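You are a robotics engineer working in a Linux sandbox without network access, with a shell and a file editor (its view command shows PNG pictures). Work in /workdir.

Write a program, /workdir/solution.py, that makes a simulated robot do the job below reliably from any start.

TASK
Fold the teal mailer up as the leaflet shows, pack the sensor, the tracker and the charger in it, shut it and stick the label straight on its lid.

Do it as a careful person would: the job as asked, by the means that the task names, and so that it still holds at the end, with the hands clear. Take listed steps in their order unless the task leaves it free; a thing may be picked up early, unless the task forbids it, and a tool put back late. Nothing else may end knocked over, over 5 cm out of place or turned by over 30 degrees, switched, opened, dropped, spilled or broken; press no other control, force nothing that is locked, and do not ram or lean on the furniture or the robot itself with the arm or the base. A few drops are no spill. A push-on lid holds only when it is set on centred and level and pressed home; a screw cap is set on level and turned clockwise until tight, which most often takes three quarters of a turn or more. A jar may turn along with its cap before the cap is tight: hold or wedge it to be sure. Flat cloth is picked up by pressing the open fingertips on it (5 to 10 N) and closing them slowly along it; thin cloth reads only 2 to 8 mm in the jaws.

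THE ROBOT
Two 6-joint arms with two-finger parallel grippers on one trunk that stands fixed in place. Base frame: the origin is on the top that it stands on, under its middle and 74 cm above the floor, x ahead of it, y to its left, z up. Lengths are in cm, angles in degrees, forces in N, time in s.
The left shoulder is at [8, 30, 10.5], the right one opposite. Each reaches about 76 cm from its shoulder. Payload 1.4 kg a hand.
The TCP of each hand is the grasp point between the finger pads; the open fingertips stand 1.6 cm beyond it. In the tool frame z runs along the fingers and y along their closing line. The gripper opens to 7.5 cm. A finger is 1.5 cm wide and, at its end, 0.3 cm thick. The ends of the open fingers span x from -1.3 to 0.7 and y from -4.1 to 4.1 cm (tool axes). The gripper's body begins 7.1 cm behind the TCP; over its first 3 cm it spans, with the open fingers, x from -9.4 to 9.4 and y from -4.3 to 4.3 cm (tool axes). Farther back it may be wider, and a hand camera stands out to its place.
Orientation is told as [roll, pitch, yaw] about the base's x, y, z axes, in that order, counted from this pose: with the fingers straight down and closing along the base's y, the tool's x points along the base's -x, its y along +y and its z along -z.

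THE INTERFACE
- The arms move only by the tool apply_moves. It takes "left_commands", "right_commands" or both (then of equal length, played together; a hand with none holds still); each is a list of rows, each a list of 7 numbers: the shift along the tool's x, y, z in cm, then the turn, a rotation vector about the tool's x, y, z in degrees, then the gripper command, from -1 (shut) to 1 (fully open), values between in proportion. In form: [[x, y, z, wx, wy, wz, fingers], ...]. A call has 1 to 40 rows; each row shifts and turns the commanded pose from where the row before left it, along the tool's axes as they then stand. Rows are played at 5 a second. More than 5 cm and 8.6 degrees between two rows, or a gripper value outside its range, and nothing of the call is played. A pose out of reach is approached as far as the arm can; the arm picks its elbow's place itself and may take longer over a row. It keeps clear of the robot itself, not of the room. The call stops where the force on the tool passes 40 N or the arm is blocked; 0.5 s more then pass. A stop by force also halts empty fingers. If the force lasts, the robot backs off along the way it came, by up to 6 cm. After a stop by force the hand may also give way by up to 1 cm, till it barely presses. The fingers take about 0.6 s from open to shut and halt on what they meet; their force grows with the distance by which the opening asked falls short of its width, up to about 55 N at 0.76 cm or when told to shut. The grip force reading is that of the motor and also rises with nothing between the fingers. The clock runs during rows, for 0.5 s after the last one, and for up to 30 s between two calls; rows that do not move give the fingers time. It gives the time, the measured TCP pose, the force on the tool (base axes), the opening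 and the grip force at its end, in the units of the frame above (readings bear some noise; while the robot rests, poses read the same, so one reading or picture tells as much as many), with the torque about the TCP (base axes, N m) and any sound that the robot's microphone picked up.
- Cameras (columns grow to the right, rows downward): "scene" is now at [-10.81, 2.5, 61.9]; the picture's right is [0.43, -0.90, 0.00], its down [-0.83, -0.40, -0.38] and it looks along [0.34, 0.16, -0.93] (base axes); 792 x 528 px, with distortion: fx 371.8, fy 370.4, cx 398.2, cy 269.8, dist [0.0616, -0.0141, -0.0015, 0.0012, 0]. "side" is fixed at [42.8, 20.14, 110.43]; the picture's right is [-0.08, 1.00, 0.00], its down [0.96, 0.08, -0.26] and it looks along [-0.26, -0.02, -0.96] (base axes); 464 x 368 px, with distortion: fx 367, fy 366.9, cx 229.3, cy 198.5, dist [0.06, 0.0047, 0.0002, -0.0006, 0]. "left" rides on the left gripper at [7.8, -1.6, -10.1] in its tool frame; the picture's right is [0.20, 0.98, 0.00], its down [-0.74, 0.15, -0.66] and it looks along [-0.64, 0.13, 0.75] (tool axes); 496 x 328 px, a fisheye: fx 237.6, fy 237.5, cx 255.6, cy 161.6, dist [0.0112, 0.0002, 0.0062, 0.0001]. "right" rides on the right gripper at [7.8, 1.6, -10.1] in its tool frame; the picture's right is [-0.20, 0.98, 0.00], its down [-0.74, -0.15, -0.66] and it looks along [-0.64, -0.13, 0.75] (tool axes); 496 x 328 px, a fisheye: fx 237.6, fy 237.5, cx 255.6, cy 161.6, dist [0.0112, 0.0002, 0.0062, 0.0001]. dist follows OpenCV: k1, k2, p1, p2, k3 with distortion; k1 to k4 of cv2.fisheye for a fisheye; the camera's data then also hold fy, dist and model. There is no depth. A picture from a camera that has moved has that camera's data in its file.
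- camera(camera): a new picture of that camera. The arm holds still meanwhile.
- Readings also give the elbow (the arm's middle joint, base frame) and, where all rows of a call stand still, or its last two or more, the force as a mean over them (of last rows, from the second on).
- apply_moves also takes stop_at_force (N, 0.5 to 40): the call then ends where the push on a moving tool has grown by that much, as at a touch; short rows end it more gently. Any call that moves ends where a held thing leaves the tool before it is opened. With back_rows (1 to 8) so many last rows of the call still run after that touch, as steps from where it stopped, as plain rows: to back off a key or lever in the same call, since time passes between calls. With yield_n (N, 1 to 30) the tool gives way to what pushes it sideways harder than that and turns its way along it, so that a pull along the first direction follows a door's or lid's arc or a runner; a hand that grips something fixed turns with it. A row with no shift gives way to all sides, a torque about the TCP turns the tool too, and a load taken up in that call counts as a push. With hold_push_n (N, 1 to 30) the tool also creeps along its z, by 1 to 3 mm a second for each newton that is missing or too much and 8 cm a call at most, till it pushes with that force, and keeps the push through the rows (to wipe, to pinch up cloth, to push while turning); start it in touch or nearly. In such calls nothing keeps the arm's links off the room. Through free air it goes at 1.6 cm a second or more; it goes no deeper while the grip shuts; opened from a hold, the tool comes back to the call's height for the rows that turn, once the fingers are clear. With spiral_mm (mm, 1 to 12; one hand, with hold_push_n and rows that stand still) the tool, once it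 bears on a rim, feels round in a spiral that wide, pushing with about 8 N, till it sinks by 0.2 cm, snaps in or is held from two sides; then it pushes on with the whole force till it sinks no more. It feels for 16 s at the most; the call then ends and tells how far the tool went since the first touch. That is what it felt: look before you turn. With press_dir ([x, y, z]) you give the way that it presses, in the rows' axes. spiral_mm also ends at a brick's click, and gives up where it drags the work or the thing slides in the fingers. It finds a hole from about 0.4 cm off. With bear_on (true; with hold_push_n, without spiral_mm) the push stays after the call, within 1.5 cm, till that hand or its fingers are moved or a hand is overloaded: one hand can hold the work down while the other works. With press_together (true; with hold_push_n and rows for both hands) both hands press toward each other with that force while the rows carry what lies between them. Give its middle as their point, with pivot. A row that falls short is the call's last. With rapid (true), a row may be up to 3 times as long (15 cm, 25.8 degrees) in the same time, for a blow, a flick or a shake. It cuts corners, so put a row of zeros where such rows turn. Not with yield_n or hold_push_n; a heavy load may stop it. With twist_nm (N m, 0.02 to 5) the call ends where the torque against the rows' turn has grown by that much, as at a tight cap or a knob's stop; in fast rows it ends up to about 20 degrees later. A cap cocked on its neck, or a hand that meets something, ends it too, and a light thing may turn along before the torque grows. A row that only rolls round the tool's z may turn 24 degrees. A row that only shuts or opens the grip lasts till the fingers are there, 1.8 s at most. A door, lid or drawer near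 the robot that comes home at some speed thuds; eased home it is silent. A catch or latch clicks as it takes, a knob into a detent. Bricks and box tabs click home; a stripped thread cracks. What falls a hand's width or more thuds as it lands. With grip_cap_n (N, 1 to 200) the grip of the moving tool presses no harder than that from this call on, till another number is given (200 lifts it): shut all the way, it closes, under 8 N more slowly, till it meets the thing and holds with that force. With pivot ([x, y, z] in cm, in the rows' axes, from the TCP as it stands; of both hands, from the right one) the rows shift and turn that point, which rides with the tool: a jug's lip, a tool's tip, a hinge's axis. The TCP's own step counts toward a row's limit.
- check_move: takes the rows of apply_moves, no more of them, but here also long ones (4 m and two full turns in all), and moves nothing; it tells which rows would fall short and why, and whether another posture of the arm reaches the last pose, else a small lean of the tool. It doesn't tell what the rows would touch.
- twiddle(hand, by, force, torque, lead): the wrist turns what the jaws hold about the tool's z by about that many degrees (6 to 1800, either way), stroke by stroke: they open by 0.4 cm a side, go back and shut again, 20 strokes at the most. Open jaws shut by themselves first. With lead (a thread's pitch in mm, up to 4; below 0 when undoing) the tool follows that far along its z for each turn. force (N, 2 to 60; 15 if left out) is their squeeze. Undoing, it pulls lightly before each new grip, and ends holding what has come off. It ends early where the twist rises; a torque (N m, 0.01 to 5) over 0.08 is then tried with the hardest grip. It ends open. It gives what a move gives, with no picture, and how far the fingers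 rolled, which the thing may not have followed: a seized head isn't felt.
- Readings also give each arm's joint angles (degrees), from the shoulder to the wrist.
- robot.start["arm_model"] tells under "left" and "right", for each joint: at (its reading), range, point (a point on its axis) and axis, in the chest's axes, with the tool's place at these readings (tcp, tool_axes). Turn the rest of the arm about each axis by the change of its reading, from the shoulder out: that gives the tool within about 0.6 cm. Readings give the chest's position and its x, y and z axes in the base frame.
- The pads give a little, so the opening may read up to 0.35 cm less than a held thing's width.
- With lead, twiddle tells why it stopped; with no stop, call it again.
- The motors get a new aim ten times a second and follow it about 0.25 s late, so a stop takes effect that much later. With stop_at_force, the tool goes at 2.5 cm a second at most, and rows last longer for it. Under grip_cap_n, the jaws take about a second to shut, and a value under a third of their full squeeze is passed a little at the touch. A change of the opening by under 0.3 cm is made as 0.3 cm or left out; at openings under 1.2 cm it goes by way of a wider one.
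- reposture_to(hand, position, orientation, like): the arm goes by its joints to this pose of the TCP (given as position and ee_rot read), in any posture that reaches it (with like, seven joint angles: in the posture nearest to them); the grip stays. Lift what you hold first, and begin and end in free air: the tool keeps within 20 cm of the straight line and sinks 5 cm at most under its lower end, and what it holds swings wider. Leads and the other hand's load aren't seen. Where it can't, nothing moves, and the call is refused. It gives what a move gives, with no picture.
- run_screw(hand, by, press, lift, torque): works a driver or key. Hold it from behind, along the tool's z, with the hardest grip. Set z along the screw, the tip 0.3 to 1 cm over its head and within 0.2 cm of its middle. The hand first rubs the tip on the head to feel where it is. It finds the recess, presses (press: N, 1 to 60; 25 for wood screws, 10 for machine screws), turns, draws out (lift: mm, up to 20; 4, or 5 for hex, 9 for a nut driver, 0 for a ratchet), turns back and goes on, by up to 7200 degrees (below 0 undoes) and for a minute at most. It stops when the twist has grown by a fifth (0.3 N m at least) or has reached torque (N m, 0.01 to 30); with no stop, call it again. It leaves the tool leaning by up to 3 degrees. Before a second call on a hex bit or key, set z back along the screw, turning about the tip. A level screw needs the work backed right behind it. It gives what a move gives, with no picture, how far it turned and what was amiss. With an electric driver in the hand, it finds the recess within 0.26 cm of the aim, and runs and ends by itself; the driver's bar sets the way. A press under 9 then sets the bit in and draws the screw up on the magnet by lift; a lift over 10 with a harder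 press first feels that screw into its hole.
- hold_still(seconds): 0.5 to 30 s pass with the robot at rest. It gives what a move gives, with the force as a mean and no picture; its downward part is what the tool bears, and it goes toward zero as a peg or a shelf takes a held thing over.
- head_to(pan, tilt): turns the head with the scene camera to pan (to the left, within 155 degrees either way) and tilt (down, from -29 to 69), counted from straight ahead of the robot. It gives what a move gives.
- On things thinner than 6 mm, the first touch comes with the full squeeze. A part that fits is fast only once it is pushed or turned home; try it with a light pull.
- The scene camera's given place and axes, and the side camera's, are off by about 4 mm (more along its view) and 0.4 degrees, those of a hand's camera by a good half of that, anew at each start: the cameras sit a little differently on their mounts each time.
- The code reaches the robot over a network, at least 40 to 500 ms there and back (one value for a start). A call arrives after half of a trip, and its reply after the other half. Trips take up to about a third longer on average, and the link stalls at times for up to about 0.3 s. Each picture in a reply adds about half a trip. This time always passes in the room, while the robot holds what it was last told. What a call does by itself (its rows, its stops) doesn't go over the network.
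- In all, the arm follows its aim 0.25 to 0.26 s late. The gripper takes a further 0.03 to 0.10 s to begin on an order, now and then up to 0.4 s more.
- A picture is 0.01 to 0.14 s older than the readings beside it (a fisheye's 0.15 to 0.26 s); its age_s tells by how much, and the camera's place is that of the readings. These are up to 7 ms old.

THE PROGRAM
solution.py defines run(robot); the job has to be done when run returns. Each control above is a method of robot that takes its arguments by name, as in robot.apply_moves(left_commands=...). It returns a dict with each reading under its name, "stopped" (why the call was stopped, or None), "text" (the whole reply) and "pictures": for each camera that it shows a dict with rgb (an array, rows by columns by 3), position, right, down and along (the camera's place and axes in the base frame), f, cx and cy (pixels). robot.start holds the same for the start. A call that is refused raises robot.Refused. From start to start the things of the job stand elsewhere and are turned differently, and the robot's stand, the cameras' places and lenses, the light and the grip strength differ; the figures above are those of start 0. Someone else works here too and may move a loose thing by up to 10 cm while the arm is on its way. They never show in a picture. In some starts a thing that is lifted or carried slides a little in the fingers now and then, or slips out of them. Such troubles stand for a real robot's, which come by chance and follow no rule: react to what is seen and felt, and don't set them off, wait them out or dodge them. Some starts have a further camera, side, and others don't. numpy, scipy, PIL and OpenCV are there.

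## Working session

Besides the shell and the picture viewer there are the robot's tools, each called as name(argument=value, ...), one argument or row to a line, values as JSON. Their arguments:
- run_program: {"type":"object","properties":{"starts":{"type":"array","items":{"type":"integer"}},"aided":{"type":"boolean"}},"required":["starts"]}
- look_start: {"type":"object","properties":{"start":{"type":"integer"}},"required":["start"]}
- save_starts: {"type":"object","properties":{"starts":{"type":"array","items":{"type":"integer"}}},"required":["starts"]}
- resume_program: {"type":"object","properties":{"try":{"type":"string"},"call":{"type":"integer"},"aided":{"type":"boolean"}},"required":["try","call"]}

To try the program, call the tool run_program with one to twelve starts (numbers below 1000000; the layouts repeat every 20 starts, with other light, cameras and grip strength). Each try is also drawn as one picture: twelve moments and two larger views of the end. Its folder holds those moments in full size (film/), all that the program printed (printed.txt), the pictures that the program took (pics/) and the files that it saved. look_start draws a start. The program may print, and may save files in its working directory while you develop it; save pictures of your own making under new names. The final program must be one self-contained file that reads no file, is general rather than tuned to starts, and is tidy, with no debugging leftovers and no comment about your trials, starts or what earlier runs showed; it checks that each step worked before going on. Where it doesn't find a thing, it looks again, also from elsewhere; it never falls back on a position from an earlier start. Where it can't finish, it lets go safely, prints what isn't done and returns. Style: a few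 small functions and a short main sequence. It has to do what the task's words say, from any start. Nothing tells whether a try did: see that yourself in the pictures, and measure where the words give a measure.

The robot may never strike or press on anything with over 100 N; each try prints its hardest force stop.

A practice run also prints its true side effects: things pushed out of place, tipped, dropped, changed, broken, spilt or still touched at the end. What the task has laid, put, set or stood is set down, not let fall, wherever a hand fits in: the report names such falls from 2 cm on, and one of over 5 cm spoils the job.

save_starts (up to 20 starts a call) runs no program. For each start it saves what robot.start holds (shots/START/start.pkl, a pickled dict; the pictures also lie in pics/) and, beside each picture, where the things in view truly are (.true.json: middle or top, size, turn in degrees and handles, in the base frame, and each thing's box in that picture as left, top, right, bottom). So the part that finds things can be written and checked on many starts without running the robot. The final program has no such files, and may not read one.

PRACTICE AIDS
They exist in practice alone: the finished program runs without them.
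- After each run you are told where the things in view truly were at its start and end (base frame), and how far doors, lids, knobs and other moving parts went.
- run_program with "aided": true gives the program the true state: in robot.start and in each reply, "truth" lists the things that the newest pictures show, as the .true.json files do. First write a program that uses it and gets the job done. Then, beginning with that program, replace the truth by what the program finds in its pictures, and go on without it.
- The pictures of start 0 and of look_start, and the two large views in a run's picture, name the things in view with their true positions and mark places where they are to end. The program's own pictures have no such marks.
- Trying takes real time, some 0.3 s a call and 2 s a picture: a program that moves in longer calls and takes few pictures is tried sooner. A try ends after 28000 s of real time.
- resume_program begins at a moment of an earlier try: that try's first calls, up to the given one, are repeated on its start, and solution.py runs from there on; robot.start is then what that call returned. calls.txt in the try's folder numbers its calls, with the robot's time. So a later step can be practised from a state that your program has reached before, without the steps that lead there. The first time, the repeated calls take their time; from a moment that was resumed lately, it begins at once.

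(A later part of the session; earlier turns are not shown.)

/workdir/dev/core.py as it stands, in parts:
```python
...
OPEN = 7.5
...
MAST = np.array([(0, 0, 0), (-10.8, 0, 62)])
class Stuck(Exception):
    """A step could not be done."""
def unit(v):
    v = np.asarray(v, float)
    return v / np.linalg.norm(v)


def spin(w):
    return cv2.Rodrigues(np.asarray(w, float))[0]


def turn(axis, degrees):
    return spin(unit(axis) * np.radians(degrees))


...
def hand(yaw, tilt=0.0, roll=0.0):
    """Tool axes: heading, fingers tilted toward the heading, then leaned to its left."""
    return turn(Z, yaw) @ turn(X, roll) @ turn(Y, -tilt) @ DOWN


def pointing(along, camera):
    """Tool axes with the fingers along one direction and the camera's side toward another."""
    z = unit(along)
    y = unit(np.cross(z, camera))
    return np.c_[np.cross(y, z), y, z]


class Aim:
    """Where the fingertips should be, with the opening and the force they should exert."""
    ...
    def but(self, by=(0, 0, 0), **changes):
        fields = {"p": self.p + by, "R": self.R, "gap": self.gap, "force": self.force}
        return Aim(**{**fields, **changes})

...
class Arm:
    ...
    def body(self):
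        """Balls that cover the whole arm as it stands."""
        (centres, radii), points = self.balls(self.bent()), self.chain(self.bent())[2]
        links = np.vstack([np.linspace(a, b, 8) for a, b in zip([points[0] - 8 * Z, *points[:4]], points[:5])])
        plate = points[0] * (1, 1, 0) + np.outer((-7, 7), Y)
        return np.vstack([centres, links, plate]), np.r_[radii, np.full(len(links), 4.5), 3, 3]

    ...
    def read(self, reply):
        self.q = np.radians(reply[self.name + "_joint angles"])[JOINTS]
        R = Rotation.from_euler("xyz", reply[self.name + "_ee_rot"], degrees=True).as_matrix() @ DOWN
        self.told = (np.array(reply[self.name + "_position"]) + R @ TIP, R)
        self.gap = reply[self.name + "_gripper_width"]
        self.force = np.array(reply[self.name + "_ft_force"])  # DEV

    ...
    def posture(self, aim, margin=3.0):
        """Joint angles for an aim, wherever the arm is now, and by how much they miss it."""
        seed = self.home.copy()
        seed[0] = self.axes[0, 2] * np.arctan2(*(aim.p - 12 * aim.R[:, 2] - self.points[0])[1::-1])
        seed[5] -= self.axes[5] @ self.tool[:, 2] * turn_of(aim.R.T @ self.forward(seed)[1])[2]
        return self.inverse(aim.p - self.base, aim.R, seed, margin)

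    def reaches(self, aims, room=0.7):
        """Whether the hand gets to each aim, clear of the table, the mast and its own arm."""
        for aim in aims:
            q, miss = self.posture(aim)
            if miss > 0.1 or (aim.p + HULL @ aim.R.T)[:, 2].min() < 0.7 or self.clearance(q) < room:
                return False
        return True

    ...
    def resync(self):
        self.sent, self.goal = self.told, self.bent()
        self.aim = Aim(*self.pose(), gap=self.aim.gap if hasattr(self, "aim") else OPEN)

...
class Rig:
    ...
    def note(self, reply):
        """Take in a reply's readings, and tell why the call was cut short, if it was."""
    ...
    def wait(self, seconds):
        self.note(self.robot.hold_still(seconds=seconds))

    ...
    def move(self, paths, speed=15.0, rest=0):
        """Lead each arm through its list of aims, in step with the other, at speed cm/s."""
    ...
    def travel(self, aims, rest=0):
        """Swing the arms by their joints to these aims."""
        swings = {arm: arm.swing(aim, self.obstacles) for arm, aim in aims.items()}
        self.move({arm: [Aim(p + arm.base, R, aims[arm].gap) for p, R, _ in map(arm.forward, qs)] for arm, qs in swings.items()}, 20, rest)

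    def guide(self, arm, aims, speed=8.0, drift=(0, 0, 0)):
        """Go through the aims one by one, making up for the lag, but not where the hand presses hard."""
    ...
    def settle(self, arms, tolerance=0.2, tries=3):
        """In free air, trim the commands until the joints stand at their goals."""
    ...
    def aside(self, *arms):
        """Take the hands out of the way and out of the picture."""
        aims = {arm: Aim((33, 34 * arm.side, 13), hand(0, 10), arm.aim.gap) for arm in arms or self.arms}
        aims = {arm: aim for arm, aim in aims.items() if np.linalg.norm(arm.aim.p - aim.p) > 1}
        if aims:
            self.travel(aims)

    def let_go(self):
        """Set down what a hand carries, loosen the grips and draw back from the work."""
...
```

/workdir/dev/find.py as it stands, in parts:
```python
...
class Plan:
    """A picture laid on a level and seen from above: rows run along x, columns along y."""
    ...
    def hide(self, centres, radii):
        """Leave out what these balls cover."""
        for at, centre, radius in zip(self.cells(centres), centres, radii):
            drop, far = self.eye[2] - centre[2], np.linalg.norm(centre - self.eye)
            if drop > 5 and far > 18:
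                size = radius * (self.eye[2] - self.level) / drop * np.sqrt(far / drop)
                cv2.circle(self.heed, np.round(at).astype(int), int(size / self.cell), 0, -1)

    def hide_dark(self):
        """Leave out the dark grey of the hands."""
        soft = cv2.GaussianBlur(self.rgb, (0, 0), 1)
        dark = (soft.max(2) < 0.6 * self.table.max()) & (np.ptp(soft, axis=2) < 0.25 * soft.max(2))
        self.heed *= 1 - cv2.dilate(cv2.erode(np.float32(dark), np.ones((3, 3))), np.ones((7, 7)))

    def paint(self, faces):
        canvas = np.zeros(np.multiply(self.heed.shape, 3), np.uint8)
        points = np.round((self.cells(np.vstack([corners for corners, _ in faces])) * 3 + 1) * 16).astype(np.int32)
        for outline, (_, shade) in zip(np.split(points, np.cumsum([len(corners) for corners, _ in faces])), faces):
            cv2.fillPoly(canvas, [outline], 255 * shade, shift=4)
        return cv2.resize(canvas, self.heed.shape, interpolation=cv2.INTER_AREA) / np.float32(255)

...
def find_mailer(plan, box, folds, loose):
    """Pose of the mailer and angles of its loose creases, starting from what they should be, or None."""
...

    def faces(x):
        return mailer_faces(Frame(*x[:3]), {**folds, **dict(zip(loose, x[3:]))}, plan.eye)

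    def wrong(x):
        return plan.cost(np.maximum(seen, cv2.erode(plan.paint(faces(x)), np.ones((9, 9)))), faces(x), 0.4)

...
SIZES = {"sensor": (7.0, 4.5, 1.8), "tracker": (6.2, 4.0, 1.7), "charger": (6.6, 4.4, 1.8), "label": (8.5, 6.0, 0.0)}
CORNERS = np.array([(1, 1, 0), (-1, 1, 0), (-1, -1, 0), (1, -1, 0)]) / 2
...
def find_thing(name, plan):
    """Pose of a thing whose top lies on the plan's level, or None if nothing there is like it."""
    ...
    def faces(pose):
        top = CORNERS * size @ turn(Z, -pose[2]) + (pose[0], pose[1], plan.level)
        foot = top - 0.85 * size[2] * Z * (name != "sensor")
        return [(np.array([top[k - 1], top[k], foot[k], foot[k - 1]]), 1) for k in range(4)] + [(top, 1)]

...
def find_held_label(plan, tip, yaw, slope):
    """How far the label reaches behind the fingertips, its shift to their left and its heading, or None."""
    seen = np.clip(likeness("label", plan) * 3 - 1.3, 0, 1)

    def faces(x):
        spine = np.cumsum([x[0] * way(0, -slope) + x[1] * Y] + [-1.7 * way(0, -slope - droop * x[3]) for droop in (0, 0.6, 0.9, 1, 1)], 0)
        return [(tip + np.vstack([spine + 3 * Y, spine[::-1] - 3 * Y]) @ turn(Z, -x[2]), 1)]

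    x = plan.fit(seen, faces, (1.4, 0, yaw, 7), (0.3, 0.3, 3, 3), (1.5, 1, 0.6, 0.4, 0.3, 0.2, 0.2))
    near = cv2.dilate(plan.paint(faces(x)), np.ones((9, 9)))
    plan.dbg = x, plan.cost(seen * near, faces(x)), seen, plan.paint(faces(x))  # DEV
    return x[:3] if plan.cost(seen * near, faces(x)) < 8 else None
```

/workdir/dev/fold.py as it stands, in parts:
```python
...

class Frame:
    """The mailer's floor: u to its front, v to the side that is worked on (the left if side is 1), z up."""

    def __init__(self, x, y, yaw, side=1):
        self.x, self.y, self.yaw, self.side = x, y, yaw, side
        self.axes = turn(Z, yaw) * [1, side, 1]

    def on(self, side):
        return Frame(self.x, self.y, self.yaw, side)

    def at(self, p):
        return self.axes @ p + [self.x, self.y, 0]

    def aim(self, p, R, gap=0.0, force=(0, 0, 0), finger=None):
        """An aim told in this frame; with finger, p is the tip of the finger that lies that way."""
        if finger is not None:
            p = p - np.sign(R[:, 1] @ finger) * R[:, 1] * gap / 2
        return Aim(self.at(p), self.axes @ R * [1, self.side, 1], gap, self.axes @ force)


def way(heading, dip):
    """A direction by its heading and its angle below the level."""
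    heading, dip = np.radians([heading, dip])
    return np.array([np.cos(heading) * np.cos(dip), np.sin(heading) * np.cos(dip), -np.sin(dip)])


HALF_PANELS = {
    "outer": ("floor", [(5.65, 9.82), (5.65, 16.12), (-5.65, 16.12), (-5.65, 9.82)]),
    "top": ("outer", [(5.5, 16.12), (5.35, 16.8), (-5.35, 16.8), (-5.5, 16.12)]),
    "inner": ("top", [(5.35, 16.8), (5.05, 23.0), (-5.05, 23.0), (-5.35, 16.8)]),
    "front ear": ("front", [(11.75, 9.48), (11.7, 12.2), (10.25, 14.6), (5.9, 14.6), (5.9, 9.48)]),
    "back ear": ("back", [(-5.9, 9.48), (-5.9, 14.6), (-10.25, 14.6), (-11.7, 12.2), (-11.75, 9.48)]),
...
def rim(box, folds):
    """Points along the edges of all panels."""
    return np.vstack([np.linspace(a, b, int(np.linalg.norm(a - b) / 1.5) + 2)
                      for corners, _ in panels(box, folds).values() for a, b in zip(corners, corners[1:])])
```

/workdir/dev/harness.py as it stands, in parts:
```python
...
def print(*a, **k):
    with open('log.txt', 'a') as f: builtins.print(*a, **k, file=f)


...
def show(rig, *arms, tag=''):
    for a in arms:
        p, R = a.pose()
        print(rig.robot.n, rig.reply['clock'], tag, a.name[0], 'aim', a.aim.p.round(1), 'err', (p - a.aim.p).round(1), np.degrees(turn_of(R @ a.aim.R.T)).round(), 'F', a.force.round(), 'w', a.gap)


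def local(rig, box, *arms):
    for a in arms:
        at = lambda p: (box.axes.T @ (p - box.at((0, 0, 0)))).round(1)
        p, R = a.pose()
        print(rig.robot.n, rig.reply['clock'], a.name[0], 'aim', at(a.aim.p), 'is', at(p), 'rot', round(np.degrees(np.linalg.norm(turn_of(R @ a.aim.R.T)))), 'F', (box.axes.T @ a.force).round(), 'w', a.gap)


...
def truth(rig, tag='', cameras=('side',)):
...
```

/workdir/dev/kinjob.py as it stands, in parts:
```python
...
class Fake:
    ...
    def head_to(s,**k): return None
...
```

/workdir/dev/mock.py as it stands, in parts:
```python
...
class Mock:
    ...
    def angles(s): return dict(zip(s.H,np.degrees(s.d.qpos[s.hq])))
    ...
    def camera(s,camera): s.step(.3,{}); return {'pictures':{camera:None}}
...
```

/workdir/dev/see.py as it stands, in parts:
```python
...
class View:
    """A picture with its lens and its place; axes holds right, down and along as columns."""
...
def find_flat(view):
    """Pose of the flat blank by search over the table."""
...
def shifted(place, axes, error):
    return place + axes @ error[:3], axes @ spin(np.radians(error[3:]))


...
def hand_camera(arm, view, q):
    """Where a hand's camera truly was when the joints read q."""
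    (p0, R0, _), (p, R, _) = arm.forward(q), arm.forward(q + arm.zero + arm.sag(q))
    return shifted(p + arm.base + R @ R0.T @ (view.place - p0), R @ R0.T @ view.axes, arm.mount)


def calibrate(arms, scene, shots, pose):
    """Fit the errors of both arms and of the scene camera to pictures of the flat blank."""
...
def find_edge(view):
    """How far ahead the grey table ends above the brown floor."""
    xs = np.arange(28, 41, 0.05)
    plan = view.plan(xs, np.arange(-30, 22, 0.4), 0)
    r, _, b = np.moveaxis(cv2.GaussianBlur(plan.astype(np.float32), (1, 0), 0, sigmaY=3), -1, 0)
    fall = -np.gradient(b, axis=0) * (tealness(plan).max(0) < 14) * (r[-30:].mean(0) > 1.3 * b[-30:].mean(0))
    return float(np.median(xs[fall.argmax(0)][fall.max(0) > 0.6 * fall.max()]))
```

```bash
cd /workdir/dev; python3 - <<'E'
s=open('find.py').read()
a=s.index("    def faces(x):\n        spine"); b=s.index("    near = cv2.dilate(plan.paint(faces(x)), np.ones((9, 9)))")
s=s[:a]+'''    def faces(x):
        return [(tip + (CORNERS * SIZES["label"] + (x[0] - 4.25, x[1], 0)) @ (turn(Z, x[2]) @ turn(Y, -x[3])).T, 1)]

    x = plan.fit(seen, faces, (1.4, 0, yaw, slope + 6), (0.2, 0.2, 2, 1), (1.5, 1, 0.6, 0.4, 0.3, 0.2, 0.2))
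'''+s[b:]
open('find.py','w').write(s)
E
cat > job.py <<'E'
from find import *

SURVEY = [(((25, 19, 11), (-85, 25, 0)), ((25, 2, 11), (90, 25, 0))),
          (((35, 17, 7), (-100, 30, -10)), ((34, 0, 8), (105, 35, 20))),
          (((36, 14, 10), (-120, 20, 15)), ((37, -2, 12), (125, 25, 0))),
          (((22, 22, 10), (-75, 5, 0)), ((15, 3, 12), (90, 20, -10)))]


class Job(Rig):
    """The robot with its eyes, and what it knows of the table and the mailer."""

    def __init__(self, robot):
        super().__init__(robot)
        self.scene_error, self.edge, self.box, self.feeder = np.zeros(6), None, None, np.zeros((0, 3))
        self.folds, self.captive = {}, set()

    def picture(self, name):
        return View(self.robot.camera(camera=name)["pictures"][name])

    def view(self, arm=None):
        """A new picture from the head or from a hand, with the camera's true place."""
        view = self.picture(arm.name if arm else "scene")
        view.place, view.axes = hand_camera(arm, view, arm.q) if arm else shifted(view.place, view.axes, self.scene_error)
        return view

    def plan(self, middle, reach, level=0.0, arm=None):
        plan = Plan(self.view(arm), middle, reach, level, 0.15 if arm else 0.2)
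        for balls in (self.left.body(), self.right.body(), (np.linspace(*MAST, 20)[:8], np.full(8, 3.5))):
            plan.hide(*balls)
        return plan

    def glimpse(self, loose):
        plan = self.plan((self.box.x, self.box.y), 36)
        plan.hide_dark()
        found = find_mailer(plan, self.box, self.folds, loose)
        self.compare(found, plan, loose)  # DEV
        return found

    def look(self):
        """Find where the mailer lies and how its loose creases stand."""
        for pan in (0, 15, -15):
            if pan:
                self.aside()
                self.note(self.robot.head_to(pan=pan, tilt=66))
            found = self.glimpse([name for name in self.folds if name not in self.captive])
            if pan:
                self.note(self.robot.head_to(pan=0, tilt=69))
            if found:
                self.box, self.folds = found[0], {**self.folds, **found[1]}
                self.obstacles = np.vstack([self.feeder, rim(self.box, self.folds)])
                return
        raise Stuck("the mailer is not to be seen")

    def hover(self, aims):
        """Swing the hands to these aims over the mailer, and make sure that it still lies there."""
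        self.travel(aims)
        found = self.glimpse([])
        if found and self.box.differs(found[0], 1.8, 10):
            raise Stuck("the mailer has been moved")

    def find(self, name):
        """Search the table for a thing: from the head, then from over the table with a hand."""
        middle, level, arm = ((10, 50), 7.5, self.left) if name == "label" else ((17, -8), SIZES[name][2], self.right)
        for spot in (None, (24, 16), (14, 14), (30, 32)):
            if spot:
                self.travel({arm: Aim((spot[0], spot[1] * arm.side + 22 * (arm.side > 0), 19), hand(60, 30), OPEN)}, rest=2)
            thing = find_thing(name, self.plan(middle, 26 if name == "label" else 38, level, spot and arm))
            self.compare_thing(name, thing, spot and arm)  # DEV
            if thing:
                return thing
        raise Stuck(f"the {name} is not to be seen")

    def insist(self, act, done, failure, tries=3):
        """Act, clear the hands and look, until the outcome is as it should be."""
        for _ in range(tries):
            try:
                act()
            except Stuck as why:
                print(f"Starting this step again: {why}.")
                self.let_go()
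                failed = True
            else:
                failed = False
            self.aside()
            self.look()
            if not failed and done():
                return
        raise Stuck(failure)


def first_reached(arm, choices, room=0.7):
    for path in choices:
        if arm.reaches(path, room):
            return path
    raise Stuck(f"the {arm.name} hand cannot reach its place")


def survey(job):
    """Learn the errors of arms and cameras from the flat blank, and find the table's edge."""
    job.note(job.robot.head_to(pan=0, tilt=69))
    for _ in range(3):
        scene, shots = job.picture("scene"), []
        pose = find_flat(scene)
        if pose is None:
            job.aside()
            continue
        for pair in SURVEY:
            job.move({arm: Aim(p, hand(*angles), OPEN) for arm, (p, angles) in zip(job.arms, pair)}, rest=2)
            shots += [(arm, job.picture(arm.name), arm.q) for arm in job.arms]
        job.aside()
        fit, misses = calibrate(job.arms, scene, shots, pose)
        for arm in job.arms:
            arm.resync()
        job.scene_error, job.box = fit[3:9], Frame(*fit[:3])
        job.look()
        print(fit[:9], fit[9:15], fit[24:30], np.mean(np.abs(misses) < 0.008))  # DEV
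        if not job.box.differs(Frame(*fit[:3]), 0.6, 2) and np.mean(np.abs(misses) < 0.008) > 0.5:
            job.edge = find_edge(job.view())
            return
    raise Stuck("the flat mailer could not be made out")
E
python3 - <<'E'
s=open('/workdir/dev/fold.py').read()
s=s.replace('''    def aim(self, p, R, gap=0.0''','''    def local(self, p):
        return self.axes.T @ (p - self.at((0, 0, 0)))

    def differs(self, other, distance, degrees):
        return np.hypot(self.x - other.x, self.y - other.y) > distance or abs(wrapped(self.yaw - other.yaw)) > degrees

    def aim(self, p, R, gap=0.0''')
s=s.replace('''class Frame:
    """The mailer's floor: u to its front, v to the side that is worked on (the left if side is 1), z up."""''','''def wrapped(degrees, period=360):
    return (degrees + period / 2) % period - period / 2


class Frame:
    """A thing's axes on the table: u to its front, v to the side that is worked on (the left if side is 1), z up."""''')
open('/workdir/dev/fold.py','w').write(s)
E
cat > steps.py <<'E'
from job import *

PLOUGH = [(-32, 6, -1, 33, 20), (-28, 6, -1.5, 33, 20), (-27, 6, 0, 32, 20), (-25.5, 5.5, 4, 20, 25), (-23, 5, 9, 10, 30), (-21, 5, 11, 8, 30),
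          (-18, 4, 12.5, 8, 30), (-16, 4, 12, 8, 30), (-14.5, 4, 9.5, 8, 30), (-12.5, 4, 5.5, 12, 25), (-10.5, 3, 3, 18, 20)]
ROLL = [(4.3, 20.5, 1, 38), (3.5, 19, 4.5, 42), (2, 16.5, 7.5, 52), (1, 13, 9.3, 65), (-0.3, 10, 9.3, 80), (-0.7, 7.5, 8.5, 90, 2),
        (-0.7, 5.8, 7.8, 90, 5), (-0.7, 5, 6.5, 90, 7.5), (-0.7, 5, 4.8, 90, 7.5), (-0.7, 6, 3.8, 90, 5.5), (-0.7, 7.7, 3.8, 90, 3),
        (-1, 5.6, 3.3, 90, 6), (-1, 7, 2.2, 90, 3.6)]
CREEP = 11


def slide_to_edge(job):
    """Slide the flat blank until its front wall juts out over the table's edge."""
    def wanted():
        box = job.box
        return np.array([job.edge - 7 + 0.06 * abs(box.yaw) - box.x, 14 + 0.15 * max(box.yaw, 0) - box.y, 0])

    def slide():
        arm, shift = job.right, wanted() * min(1.65, 16 / np.linalg.norm(wanted()))
        press, push = Aim(job.box.at((0, 0, 0.3)) - 0.2 * shift, hand(70, 45), 3), 2.5 * unit(shift) - 5 * Z
        job.hover({arm: press.but(by=6 * Z)})
        job.move({arm: [press.but(by=1.5 * Z), press, press.but(force=-5 * Z), press.but(force=push), press.but(by=shift, force=push)]}, 6, rest=1)
        show(job, arm)  # DEV
        job.lift(arm)
        job.box = Frame(*(job.box.at((0, 0, 0)) + 0.6 * shift)[:2], job.box.yaw)

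    def there():
        return abs(wanted()[0]) < 1 and abs(wanted()[1]) < 4

    if not there():
        job.insist(slide, there, "the blank would not slide to the table's edge", tries=5)


def carry(job, stations):
    """Pinch the front wall and carry the mailer through as many of these stations as one grip allows."""
    def pinch(box, v, R, lift):
        return box.aim((5.65, v, 3.0 + lift), R)

    def progress(arm, v, R):
        aims = [pinch(job.box, v, R, 5)] + [pinch(station, v, R, lift) for station in stations]
        return next((k for k, aim in enumerate(aims) if not arm.reaches([aim])), len(aims)) - 1

    lift = 3.0 if len(stations) > 3 else 1.0
    arms = [job.left if stations[-1].yaw > 0 else job.right] if job.captive else [job.right, job.left]
    grips = [(arm, v, hand(heading, tilt)) for v in (0, 3, -3) for tilt in (10, 0, 20, -10, -20, 30) for heading in (90, -90) for arm in arms]
    count, (arm, v, R) = max(((progress(*grip), grip) for grip in grips), key=lambda choice: choice[0])
    if count < 1:
        raise Stuck("no hand can carry the mailer on")
    print('grip', arm.name, v, R[:, 2], count, len(stations))  # DEV
    grip = pinch(job.box, v, R, 0).but(gap=4)
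    job.hover({arm: grip.but(by=6 * Z)})
    job.move({arm: [grip, grip.but(gap=0)]}, 10, rest=3)
    carried = [pinch(station, v, R, lift) for station in [job.box] + stations[:count]]
    job.move({arm: carried + [carried[-1].but(by=-lift * Z)]}, 10, rest=1)
    job.box = stations[count - 1]
    job.lift(arm, by=6, gap=4)


def place_box(job, setback, y, yaw):
    """Bring the mailer to this pose, its middle setback from the table's edge; a flat lid is swung wide of the arm's foot."""
    goal = Frame(job.edge - setback, y, yaw)

    def move_on():
        by = wrapped(yaw - job.box.yaw)
        wide = 0 if "lid" in job.folds else 4 * min(1, abs(by) / 100)
        carry(job, [Frame(job.box.x + t * (goal.x - job.box.x) + wide * np.sin(np.pi * t), job.box.y + t * (y - job.box.y), job.box.yaw + t * by)
                    for t in np.linspace(0, 1, int(abs(by) / 18) + 2)[1:]])

    def there():
        return abs(job.box.x - goal.x) < 1 and not job.box.differs(goal, 2, 5)

    if not there():
        job.insist(move_on, there, "the mailer could not be put in place", tries=5)


def raise_front(job):
    """Hold the floor down and push the front wall far past upright, so that it springs back to upright."""
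    slide_to_edge(job)
    side = 1 if job.box.yaw > 1 else -1
    box, (pusher, holder), firm = job.box.on(side), job.arms[::side], hand(-90, 32, -32)

    def arc(angle, radius, push=0, inward=0, R=hand(-90, 45, -25), off=0.55):
        out, up = way(0, -angle), way(0, -angle - 90)
        return box.aim((5.65, 3, 0.3) + radius * out - off * up, R, force=push * up - inward * out)

    hold, = first_reached(holder, ([box.aim((-6, -1, 0.3), hand(90 + by, 35), OPEN)] for by in (0, 15, 30)))
    job.hover({holder: hold.but(by=7 * Z), pusher: arc(0, 8.8, off=-7)})
    job.move({holder: hold.but(by=2 * Z), pusher: arc(0, 8.8, off=-2)})
    job.move({holder: [hold, hold.but(force=-20 * Z)], pusher: arc(-10, 8.3)}, 8)
    job.folds.update({"front": 90, ("front ear", 1): -25, ("front ear", -1): -25})
    job.move({pusher: [arc(-12, 5.4), arc(0, 5.3, 1, 1), arc(15, 5.3, 3, 1), arc(30, 5.3, 3), arc(45, 5.3, 4)]
              + [arc(a, 5.2, 2 + a / 30) for a in (60, 75, 90, 105)] + [arc(120, 5.2, 6, off=0.4)]}, 7)
    job.move({pusher: [arc(a, 5.3, f, -f / 6, firm, 0.3) for a, f in ((130, 8), (138, 13), (145, 16.5))]}, 4, rest=1)
    local(job, box, pusher)  # DEV
    job.wait(6)
    job.move({pusher: [arc(a, 5.3, f, R=firm) for a, f in ((135, 5), (120, 2), (105, 1), (90, 0), (70, 0))]}, 8)
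    job.lift(pusher, holder)


def raise_back(job):
    """Hold the floor down, plough in under the lid and push the back wall far past upright."""
    place_box(job, 4.5, -2, -100)
    box, (pusher, holder) = job.box, job.arms

    def plough(u, v, z, dip, heading, force=(0, 0, 0)):
        return box.aim((u, v, z), pointing(way(heading, dip), -Y), force=force)

    def arc(angle, push, dip, off=0.5):
        out, up = way(180, -angle), way(180, -angle - 90)
        return plough(*((-5.65, 1, 0.15) + 4.8 * out - off * up), dip, 5, push * up)

    hold, behind = box.aim((2.4, -1, 0.3), pointing(way(180, 79), -Y)), [plough(-26, 3, 5, 35, 15), plough(-16, 3, 5, 35, 5)]
    flat = job.folds.get("back", 0) < 55
    job.hover({holder: hold.but(by=10 * Z), pusher: plough(-33, 6, 5, 33, 20)})
    job.move({holder: [hold.but(by=2 * Z), hold, hold.but(force=-22 * Z)]}, 8)
    job.folds.update({"back": 88, "lid": -40, ("back ear", 1): -35, ("back ear", -1): -35})
    job.move({pusher: [plough(*knot) for knot in PLOUGH] if flat else behind}, 8)
    knots = [(35, 1, 20), (45, 2, 22), (60, 3, 25), (80, 4, 28), (100, 5, 31), (120, 6, 34), (135, 10, 35, 0.3), (146, 15, 35, 0.3)]
    drift = job.guide(pusher, [arc(*knot) for knot in knots[0 if flat else 3:]])
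    for push in (18, 20, 22, 23, 24, 24):
        drift = job.guide(pusher, [arc(155, push, 35, 0.3)], drift=drift)
        u, _, z = box.local(pusher.pose()[0]) - (-5.65, 0, 0.6)
        local(job, box, pusher); print('angle', np.degrees(np.arctan2(z, -u)).round())  # DEV
        if np.degrees(np.arctan2(z, -u)) > 160:
            break
    job.wait(6)
    job.move({pusher: [arc(130, 4, 35), arc(105, 1, 35), arc(85, 0, 35)] + behind[::-1]}, 8)
    job.lift(holder)


def raise_walls(job):
    job.insist(lambda: raise_front(job), lambda: job.folds["front"] > 83, "the front wall does not stand")
    job.insist(lambda: raise_back(job), lambda: job.folds["back"] > 83, "the back wall does not stand")


def crease(job, arm, grip, angles):
    """Turn a pinched flap from the first angle to the second, hold it while the card gives, and ease it back to the third."""
    job.move({arm: [grip(angle) for angle in np.linspace(angles[0], angles[1], 9)]}, 8)
    show(job, arm); truth(job)  # DEV
    job.wait(CREEP)
    job.move({arm: [grip(angle) for angle in np.linspace(angles[1], angles[2], 5)]}, 8, rest=1)


def fold_ear(job, box, arm, end):
    """Pinch the front (end 1) or back (end -1) ear from above and turn it in."""
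    def grip(angle, gap=0.0, lead=0.0):
        heading = 90 + end * (angle + lead)
        R = hand(heading - 180, 22) if end > 0 else hand(heading, 6)
        return box.aim((end * 5.65, 9.48, 4.2) + 3.4 * way(90 + end * angle, 0), R, gap)

    name = ("front ear" if end > 0 else "back ear", box.side)
    start = max(job.folds[name], -30 if end > 0 else 0)
    lead, gap = (max(22 - start, 0), OPEN) if end < 0 else (0, 5.5)
    job.travel({arm: grip(start, gap, lead).but(by=5 * Z)})
    job.move({arm: grip(start, gap, lead)}, rest=1)
    job.folds[name] = 90
    job.move({arm: [grip(start + lead, 2.5), grip(start + lead)]}, 5, rest=3)
    crease(job, arm, grip, (start + lead, 157, 95))
    job.lift(arm, by=5, gap=3.5)


def fold_ears(job):
    for side in (1, -1):
        def unfolded():
            return [end for end, name in ((-1, "back ear"), (1, "front ear")) if job.folds[name, side] < 78]

        def fold_both():
            place_box(job, 2, 0, 0)
            box, (worker, holder) = job.box.on(side), job.arms[::side]
            hold = box.aim((-1, -16, 0.3), hand(90, 35), 5)
            job.hover({holder: hold.but(by=6 * Z)})
            job.move({holder: [hold, hold.but(force=-14 * Z)]}, 8)
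            for end in unfolded():
                fold_ear(job, box, worker, end)
            job.lift(holder)

        job.insist(fold_both, lambda: not unfolded(), "an ear does not stay in")


def roll_side(job, side):
    """Lift a side flap from below, lay it over the ears and squeeze its tabs into the floor."""
    place_box(job, 2, 0, 0)
    box, (worker, holder) = job.box.on(side), job.arms[::side]

    def at(u, v, z, dip, gap=0.0):
        return box.aim((u, v, z), pointing(way(-90, dip), -X), gap, finger=-Y)

    hold, rolled = box.aim((-0.5, -4.5, 0.3), pointing(way(90, 68), -Y), 4), job.folds.get(("top", side), 0) > 60
    job.hover({holder: hold.but(by=10 * Z), worker: at(-0.7, 5, 10, 90, OPEN) if rolled else at(4.8, 27, 6, 50)})
    job.move({holder: [hold.but(by=2 * Z), hold, hold.but(force=-14 * Z)]}, 8)
    job.folds.update({("outer", side): 90, ("top", side): 88, ("inner", side): 92})
    if not rolled:
        job.move({worker: at(4.8, 26, 1, 42)})
        job.settle([worker])
        job.move({worker: [at(4.8, 25.5, -2.2, 38), at(4.8, 21, -2.2, 38)]}, 8)
    drift = job.guide(worker, [at(*knot) for knot in (ROLL[7:9] if rolled else ROLL[:9]) + ROLL[11:]], 6)
    job.move({holder: hold.but(force=-6 * Z)})
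    grip, seated = at(-1, 8.6, 4.6, 90, 1.8).but(by=drift * (1, 0, 1)), False
    for gap in (0.88, 0.8, 0.94, 0.72, 0.85, 0.8):
        job.move({worker: grip}, 4, rest=1)
        job.move({worker: [grip.but(gap=gap), grip.but(by=-0.5 * Z, gap=gap), grip.but(by=-1.5 * Z, gap=gap, force=-22 * Z)]}, 2, rest=2)
        local(job, box, worker); truth(job)  # DEV
        job.move({worker: grip.but(p=worker.pose()[0], gap=gap)})
        job.move({worker: worker.aim.but(gap=1.8)}, rest=1)
        if seated:
            break
        seated = job.clicks >= 2
    job.lift(worker, gap=3)
    job.lift(holder)


def roll_sides(job):
    for side in (1, -1):
        job.clicks = 0
        job.insist(lambda: roll_side(job, side), lambda: job.clicks >= 2 and job.folds["outer", side] > 80, "a side wall has not locked")
        square = {**{(name, side): 90 for name in HALF_PANELS if name != "wing"}, "front": 90, "back": 90}
        job.folds.update(square)
        job.captive.update(square)
E
sed -i 's/(-0.7, 5, 4.8, 90, 7.5), (-0.7, 6, 3.8, 90, 5.5), (-0.7, 7.7, 3.8, 90, 3),$/(-0.7, 5, 4.8, 90, 7.5),/; s/(ROLL\[7:9\] if rolled else ROLL\[:9\]) + ROLL\[11:\]/ROLL[7 if rolled else 0:]/' steps.py
cat > lid.py <<'E'
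from steps import *


def on_lid(opened, s, v, d=0.0):
    """A point s from the hinge and d under the lid, which stands open by that angle."""
    return np.array([-5.65, v, 6.45]) + s * way(0, -opened) + d * way(0, 90 - opened)


def pinch(job, arm, grip, gap, come):
    """Come in to this grip on a sheet of card and close on it."""
    job.hover({arm: grip.but(by=come, gap=gap)})
    job.move({arm: grip.but(gap=gap)}, rest=1)
    job.settle([arm], 0.3, 2)
    job.move({arm: grip}, rest=3)


def fold_wing(job, side):
    """Hold the box by its front wall and crease one of the lid's wings."""
    place_box(job, 6, 0, -45 * side)
    box, (worker, holder), opened = job.box.on(side), job.arms[::side], 90 - job.folds["lid"]

    def grip(angle):
        along, out = way(0, -opened), turn(way(0, -opened), -angle) @ Y
        return box.aim(on_lid(opened, 6.0, 8.65) + 3.3 * out, pointing(-along - 0.8 * out, -out))

    start = job.folds.get(("wing", side), 0)
    pinch(job, holder, box.aim((5.65, -4.5, 4.0), hand(90, 48)), 4, 6 * Z)
    pinch(job, worker, grip(start), 6 if start < 30 else 3.5, -5 * grip(start).R[:, 2])
    job.folds["wing", side] = 90
    crease(job, worker, grip, (start, 152, 92))
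    loose = grip(92).but(gap=2.5)
    job.move({worker: [loose, loose, loose.but(by=box.axes @ (3.5 * way(0, 90 - opened)) - 2.5 * loose.R[:, 2])]})
    job.lift(holder, gap=4, by=6)


def fold_tuck(job):
    """Crease the tuck flap at the lid's end."""
    place_box(job, 6, 0, -45)
    box, arm, opened, start = job.box, job.right, 90 - job.folds["lid"], job.folds.get("tuck", 0)

    def grip(angle):
        out = way(0, angle - opened)
        return box.aim(on_lid(opened, 11.05, 3) + 3.6 * out, pointing(Y - out, -Y))

    pinch(job, arm, grip(start), 5, box.axes @ (5 * way(0, start - opened)))
    job.folds["tuck"] = 72
    crease(job, arm, grip, (start, 135, 80))
    loose = grip(80).but(gap=2.5)
    job.move({arm: [loose, loose, loose.but(by=box.axes @ (5 * way(0, 80 - opened)))]})


def fold_flaps(job):
    for side in (-1, 1):
        job.insist(lambda: fold_wing(job, side), lambda: job.folds["wing", side] > 80, "a wing of the lid does not stay in")
        job.captive.add(("wing", side))
    job.insist(lambda: fold_tuck(job), lambda: job.folds["tuck"] > 58, "the tuck flap does not stay bent")


def close_lid(job):
    """Roll the lid down with one hand while the other keeps the tuck flap bent in behind the front wall."""
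    box, (pusher, guide), start = job.box, job.arms, 90 - job.folds["lid"]

    def on_top(opened, push=0.0, ahead=0.0):
        R = pointing(way(0, np.interp(opened, [30, 100], [50, 25])), -Z)
        return box.aim(on_lid(opened, 8.8, -1, -0.25), R, 6, push * way(0, 90 - opened) + ahead * X)

    def on_tuck(opened, fold, push=0.0, r=3.8, off=0.3):
        out, face = way(0, fold - opened), way(0, fold - opened - 90)
        return box.aim(on_lid(opened, 11.05, 0) + r * out + off * face, pointing(way(90 - box.yaw, 18), -Y), force=-push * face)

    if start > 20:
        hold = box.aim((4.7, -3, 6.6), pointing(way(90 - box.yaw, 20), -Y))
        job.hover({guide: hold.but(by=5 * Z), pusher: on_top(start).but(by=box.axes @ (-4 * way(0, 90 - start)))})
        job.move({guide: [hold.but(by=1.5 * Z), hold, hold.but(force=-10 * Z)]}, 8)
        job.move({pusher: [on_top(start)] + [on_top(opened, 2.5) for opened in (115, 95, 78, 62, 50) if opened < start] + [on_top(42, 2.5, -1)]}, 8)
        local(job, box, guide, pusher); truth(job)  # DEV
        job.move({guide: [hold, hold.but(by=0.6 * Z), hold.but(by=box.axes @ (6, 0, 1)), on_tuck(42, 80, off=3)]}, 10)
        for opened, fold, r, push in ((42, 85, 3.8, 0.5), (42, 103, 3.8, 2.5), (42, 120, 3.8, 4), (35, 120, 3.7, 4), (28, 118, 3.4, 4), (20, 112, 2.8, 4)):
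            job.move({pusher: on_top(opened, 3, 0.5 * push - 1), guide: on_tuck(opened, fold, push, r)}, 4)
        local(job, box, guide, pusher); truth(job)  # DEV
        job.move({guide: [guide.aim.but(force=(0, 0, 0)), on_tuck(20, 100, r=2, off=5)], pusher: on_top(18, 3, -1)})
    else:
        job.hover({pusher: on_top(start).but(by=4 * Z)})
    job.folds.update({"lid": 90, "tuck": 90})
    job.move({pusher: [on_top(8, 4), on_top(0, 6), on_top(0, 12)]}, 5, rest=2)
    local(job, box, pusher); truth(job)  # DEV
    job.wait(CREEP)
    job.lift(pusher)


def shut(job):
    job.insist(lambda: close_lid(job), lambda: job.folds["lid"] > 84 and job.folds["tuck"] > 78, "the lid does not stay shut")
    job.folds.update({"lid": 90, "tuck": 90})
    job.captive.update(("lid", "tuck"))
E
cat > pack.py <<'E'
from lid import *

SLOTS = {"sensor": 5.2, "charger": -5.2, "tracker": 0.0}


def grasps(name, upright):
    """Ways to take a thing in its own frame, the handiest first; upright ones suit the mailer."""
    length, width, _ = SIZES[name]
    ways = [(abs(skew) + abs(tilt - 20) / 3 + abs(roll) + 25 * (across > 0), hand(across + skew + flip, tilt, roll), across)
            for across, skews in ((0, (0, 12, -12)), (90, (0,))) for skew in skews for flip in (0, 180)
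            for tilt in (20, 10, 0, -10, -20, 30) for roll in (0, 10, -10)]
    for cost, R, across in sorted(ways, key=lambda way: way[0]):
        if (cost < 4 or not upright) and (length < 6.8 or not across):
            yield (0, 0, 0.5), R, OPEN if across else width + 2.4


def holding(job, name):
    if job.right.gap < 3.3:
        raise Stuck(f"the {name} is not in the fingers")


def take(job, name, thing, grasp):
    """Come down on a thing, after a closer look from the hand, grasp it and lift it a little."""
    arm = job.right
    job.travel({arm: thing.aim(*grasp).but(by=7 * Z)}, rest=2)
    closer = find_thing(name, job.plan((thing.x, thing.y), 16, SIZES[name][2], arm))
    job.compare_thing(name, closer, arm)  # DEV
    if closer:
        closer = Frame(closer.x, closer.y, thing.yaw + wrapped(closer.yaw - thing.yaw, 180))
        if closer.differs(thing, 2, 15):
            raise Stuck(f"the {name} has been moved")
    aim = (closer or thing).aim(*grasp)
    job.move({arm: aim.but(by=2.5 * Z)}, 10, rest=1)
    job.settle([arm])
    job.move({arm: [aim, aim, aim.but(gap=0)]}, 8, rest=4)
    show(job, arm, tag=name)  # DEV
    job.lift(arm, by=5)
    holding(job, name)


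def set_down(job, name, aim, opening):
    arm = job.right
    job.move({arm: aim.but(by=1.5 * Z)}, 10, rest=1)
    job.settle([arm])
    job.move({arm: [aim, aim.but(force=-3 * Z)]}, 5, rest=1)
    show(job, arm, tag='down')  # DEV
    holding(job, name)
    loose = aim.but(gap=arm.gap + opening)
    job.move({arm: [loose] * 3 + [loose.but(by=-3 * aim.R[:, 2]), loose.but(by=5 * Z - 3 * aim.R[:, 2])]})


def reachable_grasp(job, name, thing, upright):
    return next((grasp for room in (1.5, 0.7) for grasp in grasps(name, upright)
                 if job.right.reaches([thing.aim(*grasp), thing.aim(*grasp).but(by=7 * Z)], room)), None)


def parking(job, name):
    return {"sensor": Frame(job.edge - 12.7, -32, -80), "tracker": Frame(job.edge - 4.2, -35, 0), "charger": Frame(job.edge - 4.2, -28, 0)}[name]


def park(job, name):
    """Put a thing by, beyond the sweep of the blank and where it is easy to take again."""
    thing = job.find(name)
    grasp = reachable_grasp(job, name, thing, False)
    if grasp is None:
        raise Stuck(f"the {name} is out of reach")
    down, _ = first_reached(job.right, ([aim, aim.but(by=5 * Z)] for by in (0, 180, 15, -15, 165, 195)
                                        for aim in [parking(job, name).aim((0, 0, 0.5), turn(Z, by) @ grasp[1])]))
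    take(job, name, thing, grasp)
    job.travel({job.right: down.but(by=5 * Z)})
    holding(job, name)
    set_down(job, name, down, 1.6)


def clear_table(job):
    for name in ("sensor", "tracker", "charger"):
        job.insist(lambda: park(job, name), lambda: not job.find(name).differs(parking(job, name), 2.5, 180), f"the {name} lies in the way", tries=5)


def put_in(job, name):
    arm, thing = job.right, job.find(name)
    grasp = reachable_grasp(job, name, thing, True)
    if grasp is None:
        park(job, name)
        raise Stuck(f"the {name} had to be turned first")
    take(job, name, thing, grasp)
    down = job.box.aim((-0.4, SLOTS[name], 0.8), hand(180, 20, -2.3 * SLOTS[name]))
    job.lift(arm, by=4)
    job.hover({arm: down.but(by=9 * Z - 2 * down.R[:, 2] * (1, 1, 0))})
    holding(job, name)
    job.move({arm: down.but(by=-4 * down.R[:, 2])})
    set_down(job, name, down, 0.8)
    job.lift(arm, by=3)


def left_out(job, name):
    thing = find_thing(name, job.plan((17, -8), 38, SIZES[name][2]))
    job.compare_thing(name, thing, None)  # DEV
    return thing and (np.abs(job.box.local(thing.at((0, 0, 0)))) > (5.65, 9.8, 1)).any()


def pack(job):
    """Turn the box so that the label will go on easily, and lay the three things in it side by side."""
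    (_, skew, _), _ = choose_grip(job.left, find_label(job))
    place_box(job, 8, -6, -55 - max(skew, 0))
    for name in SLOTS:
        job.insist(lambda: put_in(job, name), lambda: not left_out(job, name), f"the {name} is not in the mailer", tries=5)
E
cat > label.py <<'E'
from pack import *

LID_TOP = 6.45


def label_axes(slope, skew, twist=0.0):
    """Hand axes in the label's frame for a pinch that bends its end up by slope and sideways by twist."""
    return spin(np.radians([twist, -slope, 0])) @ pointing(way(180 + skew, 0), -way(90 + skew, 0))


def find_label(job):
    """The label on its feeder, with u toward the end that juts out."""
    label = job.find("label")
    label = Frame(label.x, label.y, wrapped(label.yaw, 180))
    job.feeder = np.array([label.at((u, v, z)) for u in np.linspace(-10, 1.8, 7) for v in np.linspace(-6, 6, 7) for z in (2, 5, 7.5)])
    job.obstacles = np.vstack([job.feeder, rim(job.box, job.folds)])
    return label


def scoop(label, slope, skew, twist):
    """Aims that bring one finger under the label's jutting end, bend that up and close on it."""
    R, wide = label_axes(slope, skew, twist), max(3.8, (0.7 + 1.4 * np.sin(np.radians(slope))) / np.cos(np.radians(slope)))

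    def lifted(share, gap):
        tip = (1.6, -skew / 60, 7.5) + 2.65 * way(0, -share * slope) - 1.4 * way(0, -slope)
        return label.aim(tip, R, gap, finger=-Z)

    under = lifted(0, wide)
    return [under.but(by=label.axes @ (1.5, 0, 1)), under.but(by=label.axes @ (1, 0, -0.2)), under,
            lifted(0.35, 0.79 * wide), lifted(0.7, 2), lifted(1, 1), lifted(1, 0)]


def choose_grip(arm, label):
    """The flattest and straightest pinch that the arm reaches, and its path up to where the label hangs free."""
    grips = [(slope, skew, twist) for slope in range(15, 71, 5) for skew in range(-45, 31, 15) for twist in (0, 10, -10)]
    for slope, skew, twist in sorted(grips, key=lambda grip: grip[0] + 0.5 * abs(grip[1]) + 3 * abs(grip[2])):
        path = scoop(label, slope, skew, twist)
        if arm.reaches(path[::2], 0.4) and arm.posture(path[2])[0][4] < np.radians(163):
            with suppress(Stuck):
                return (slope, skew, twist), path + first_reached(arm, (
                    [label.aim((u, -skew / 60, 13.5), label_axes(steep, skew + by, twist))]
                    for u in (3, 5, 7, 10) for by in (0, -15, -30, -50) for steep in (slope + 10, 50, 60, 40)), 0.4)
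    raise Stuck("the label is out of reach")


def take_label(job):
    """Peel the label off and show it to the head camera; tells the pinch's skew and the label's frame about the fingertips."""
    arm, seen = job.left, find_label(job)
    (slope, skew, twist), path = choose_grip(arm, seen); print(slope, skew, twist)  # DEV
    (_, skew, _), path = choose_grip(arm, seen)
    job.travel({arm: path[0]})
    job.move({arm: path[1]}, rest=1)
    job.settle([arm])
    job.move({arm: path[2:7]}, 2, rest=4)
    local(job, seen, arm)  # DEV
    job.move({arm: path[7]}, 4)
    shown = Frame(job.edge - 3, job.box.y + 5, job.box.yaw + 180)
    job.travel({arm: shown.aim((0, 0, 16), label_axes(30, skew))}, rest=2)
    plan = job.plan((shown.x + 3, shown.y), 14, 13)
    plan.hide_dark()
    held = find_held_label(plan, arm.pose()[0], shown.yaw, 30)
    job.compare_held(plan, shown)  # DEV
    if held is None:
        raise Stuck("the label is not in the fingers")
    askew = held[2] - shown.yaw
    return skew, (held[0], held[1], askew if abs(askew) > 4 else 0)


def lay_label(job):
    """Touch the label's far end down, roll the rest on, and hold it with the other hand while the fingers slide off."""
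    (arm, presser), (skew, (behind, aside, askew)) = job.arms, take_label(job)
    goal = Frame(*job.box.at((0, 1.8, 0))[:2], job.box.yaw + 180)

    def lay(chord, above=0.0):
        return goal.aim((-4.25, -aside, LID_TOP + above) + (8.5 - behind) * way(0, -chord), turn(Z, -askew) @ label_axes(30, skew))

    job.move({arm: lay(50, 1.5)}, 10, rest=1)
    job.settle([arm])
    job.move({arm: [lay(chord) for chord in (50, 42, 36, 29, 22, 15, 8)]}, 4, rest=1)
    press = goal.aim((-2, 0, LID_TOP), hand(-20, 40), 3)
    job.travel({presser: press.but(by=4 * Z)})
    job.move({presser: [press, press.but(force=-6 * Z)]}, 6, rest=1)
    local(job, goal, arm, presser)  # DEV
    job.move({arm: arm.aim.but(gap=0.8)}, rest=2)
    job.move({arm: arm.aim.but(by=goal.axes @ (3.5, 0, 0))}, 3, rest=1)
    job.lift(arm)
    job.lift(presser, by=4)


def label_on_lid(job):
    label = find_thing("label", job.plan((job.box.x, job.box.y), 16, LID_TOP))
    job.compare_thing("label", label, None)  # DEV
    return label


def stick_label(job):
    """Lay the label on the lid and smooth it from its middle to both ends with the opening fingertips."""
    job.insist(lambda: lay_label(job), lambda: label_on_lid(job), "the label is not on the lid")
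    arm, label = job.right, label_on_lid(job)
    label = Frame(label.x, label.y, job.box.yaw + wrapped(label.yaw - job.box.yaw, 180))
    strokes = [label.aim((0, v, LID_TOP), hand(90, 5), 0.4) for v in (0, -1.9, 1.9)]
    job.travel({arm: strokes[0].but(by=3 * Z)})
    for aim in strokes:
        pressed = [aim.but(gap=gap, force=-7 * Z) for gap in np.linspace(0.4, OPEN, 10)]
        job.move({arm: [aim.but(by=1.5 * Z)] * 3 + [aim] + pressed[:1] * 2 + pressed + pressed[-1:] * 2 + [aim.but(by=1.5 * Z, gap=OPEN)]}, 6)
    job.lift(arm, by=4)
    job.aside()
    job.look()
    label = label_on_lid(job)
    if not label or abs(wrapped(label.yaw - job.box.yaw, 180)) > 7:
        raise Stuck("the label does not lie straight on the lid")
E
cat > main.py <<'E'
from label import *

STEPS = [(survey, "finding the mailer"), (clear_table, "making room"), (raise_walls, "raising the front and back walls"),
         (fold_ears, "turning the ears in"), (roll_sides, "locking the side walls"), (fold_flaps, "creasing the lid's flaps"),
         (pack, "packing the sensor, the tracker and the charger"), (shut, "shutting the lid"), (stick_label, "sticking the label on")]


def run(robot):
    job = Job(robot)
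    for done, (step, _) in enumerate(STEPS):
        try:
            step(job)
        except (Stuck, robot.Refused) as why:
            print(f"Stopped: {why}. Not done: {'; '.join(what for _, what in STEPS[done:])}.")
            with suppress(Stuck, robot.Refused):
                job.let_go()
                job.aside()
            return
    print("The mailer is folded, packed, shut and labelled.")
E
python3 -c "import main"
```

```text
(no output)
```

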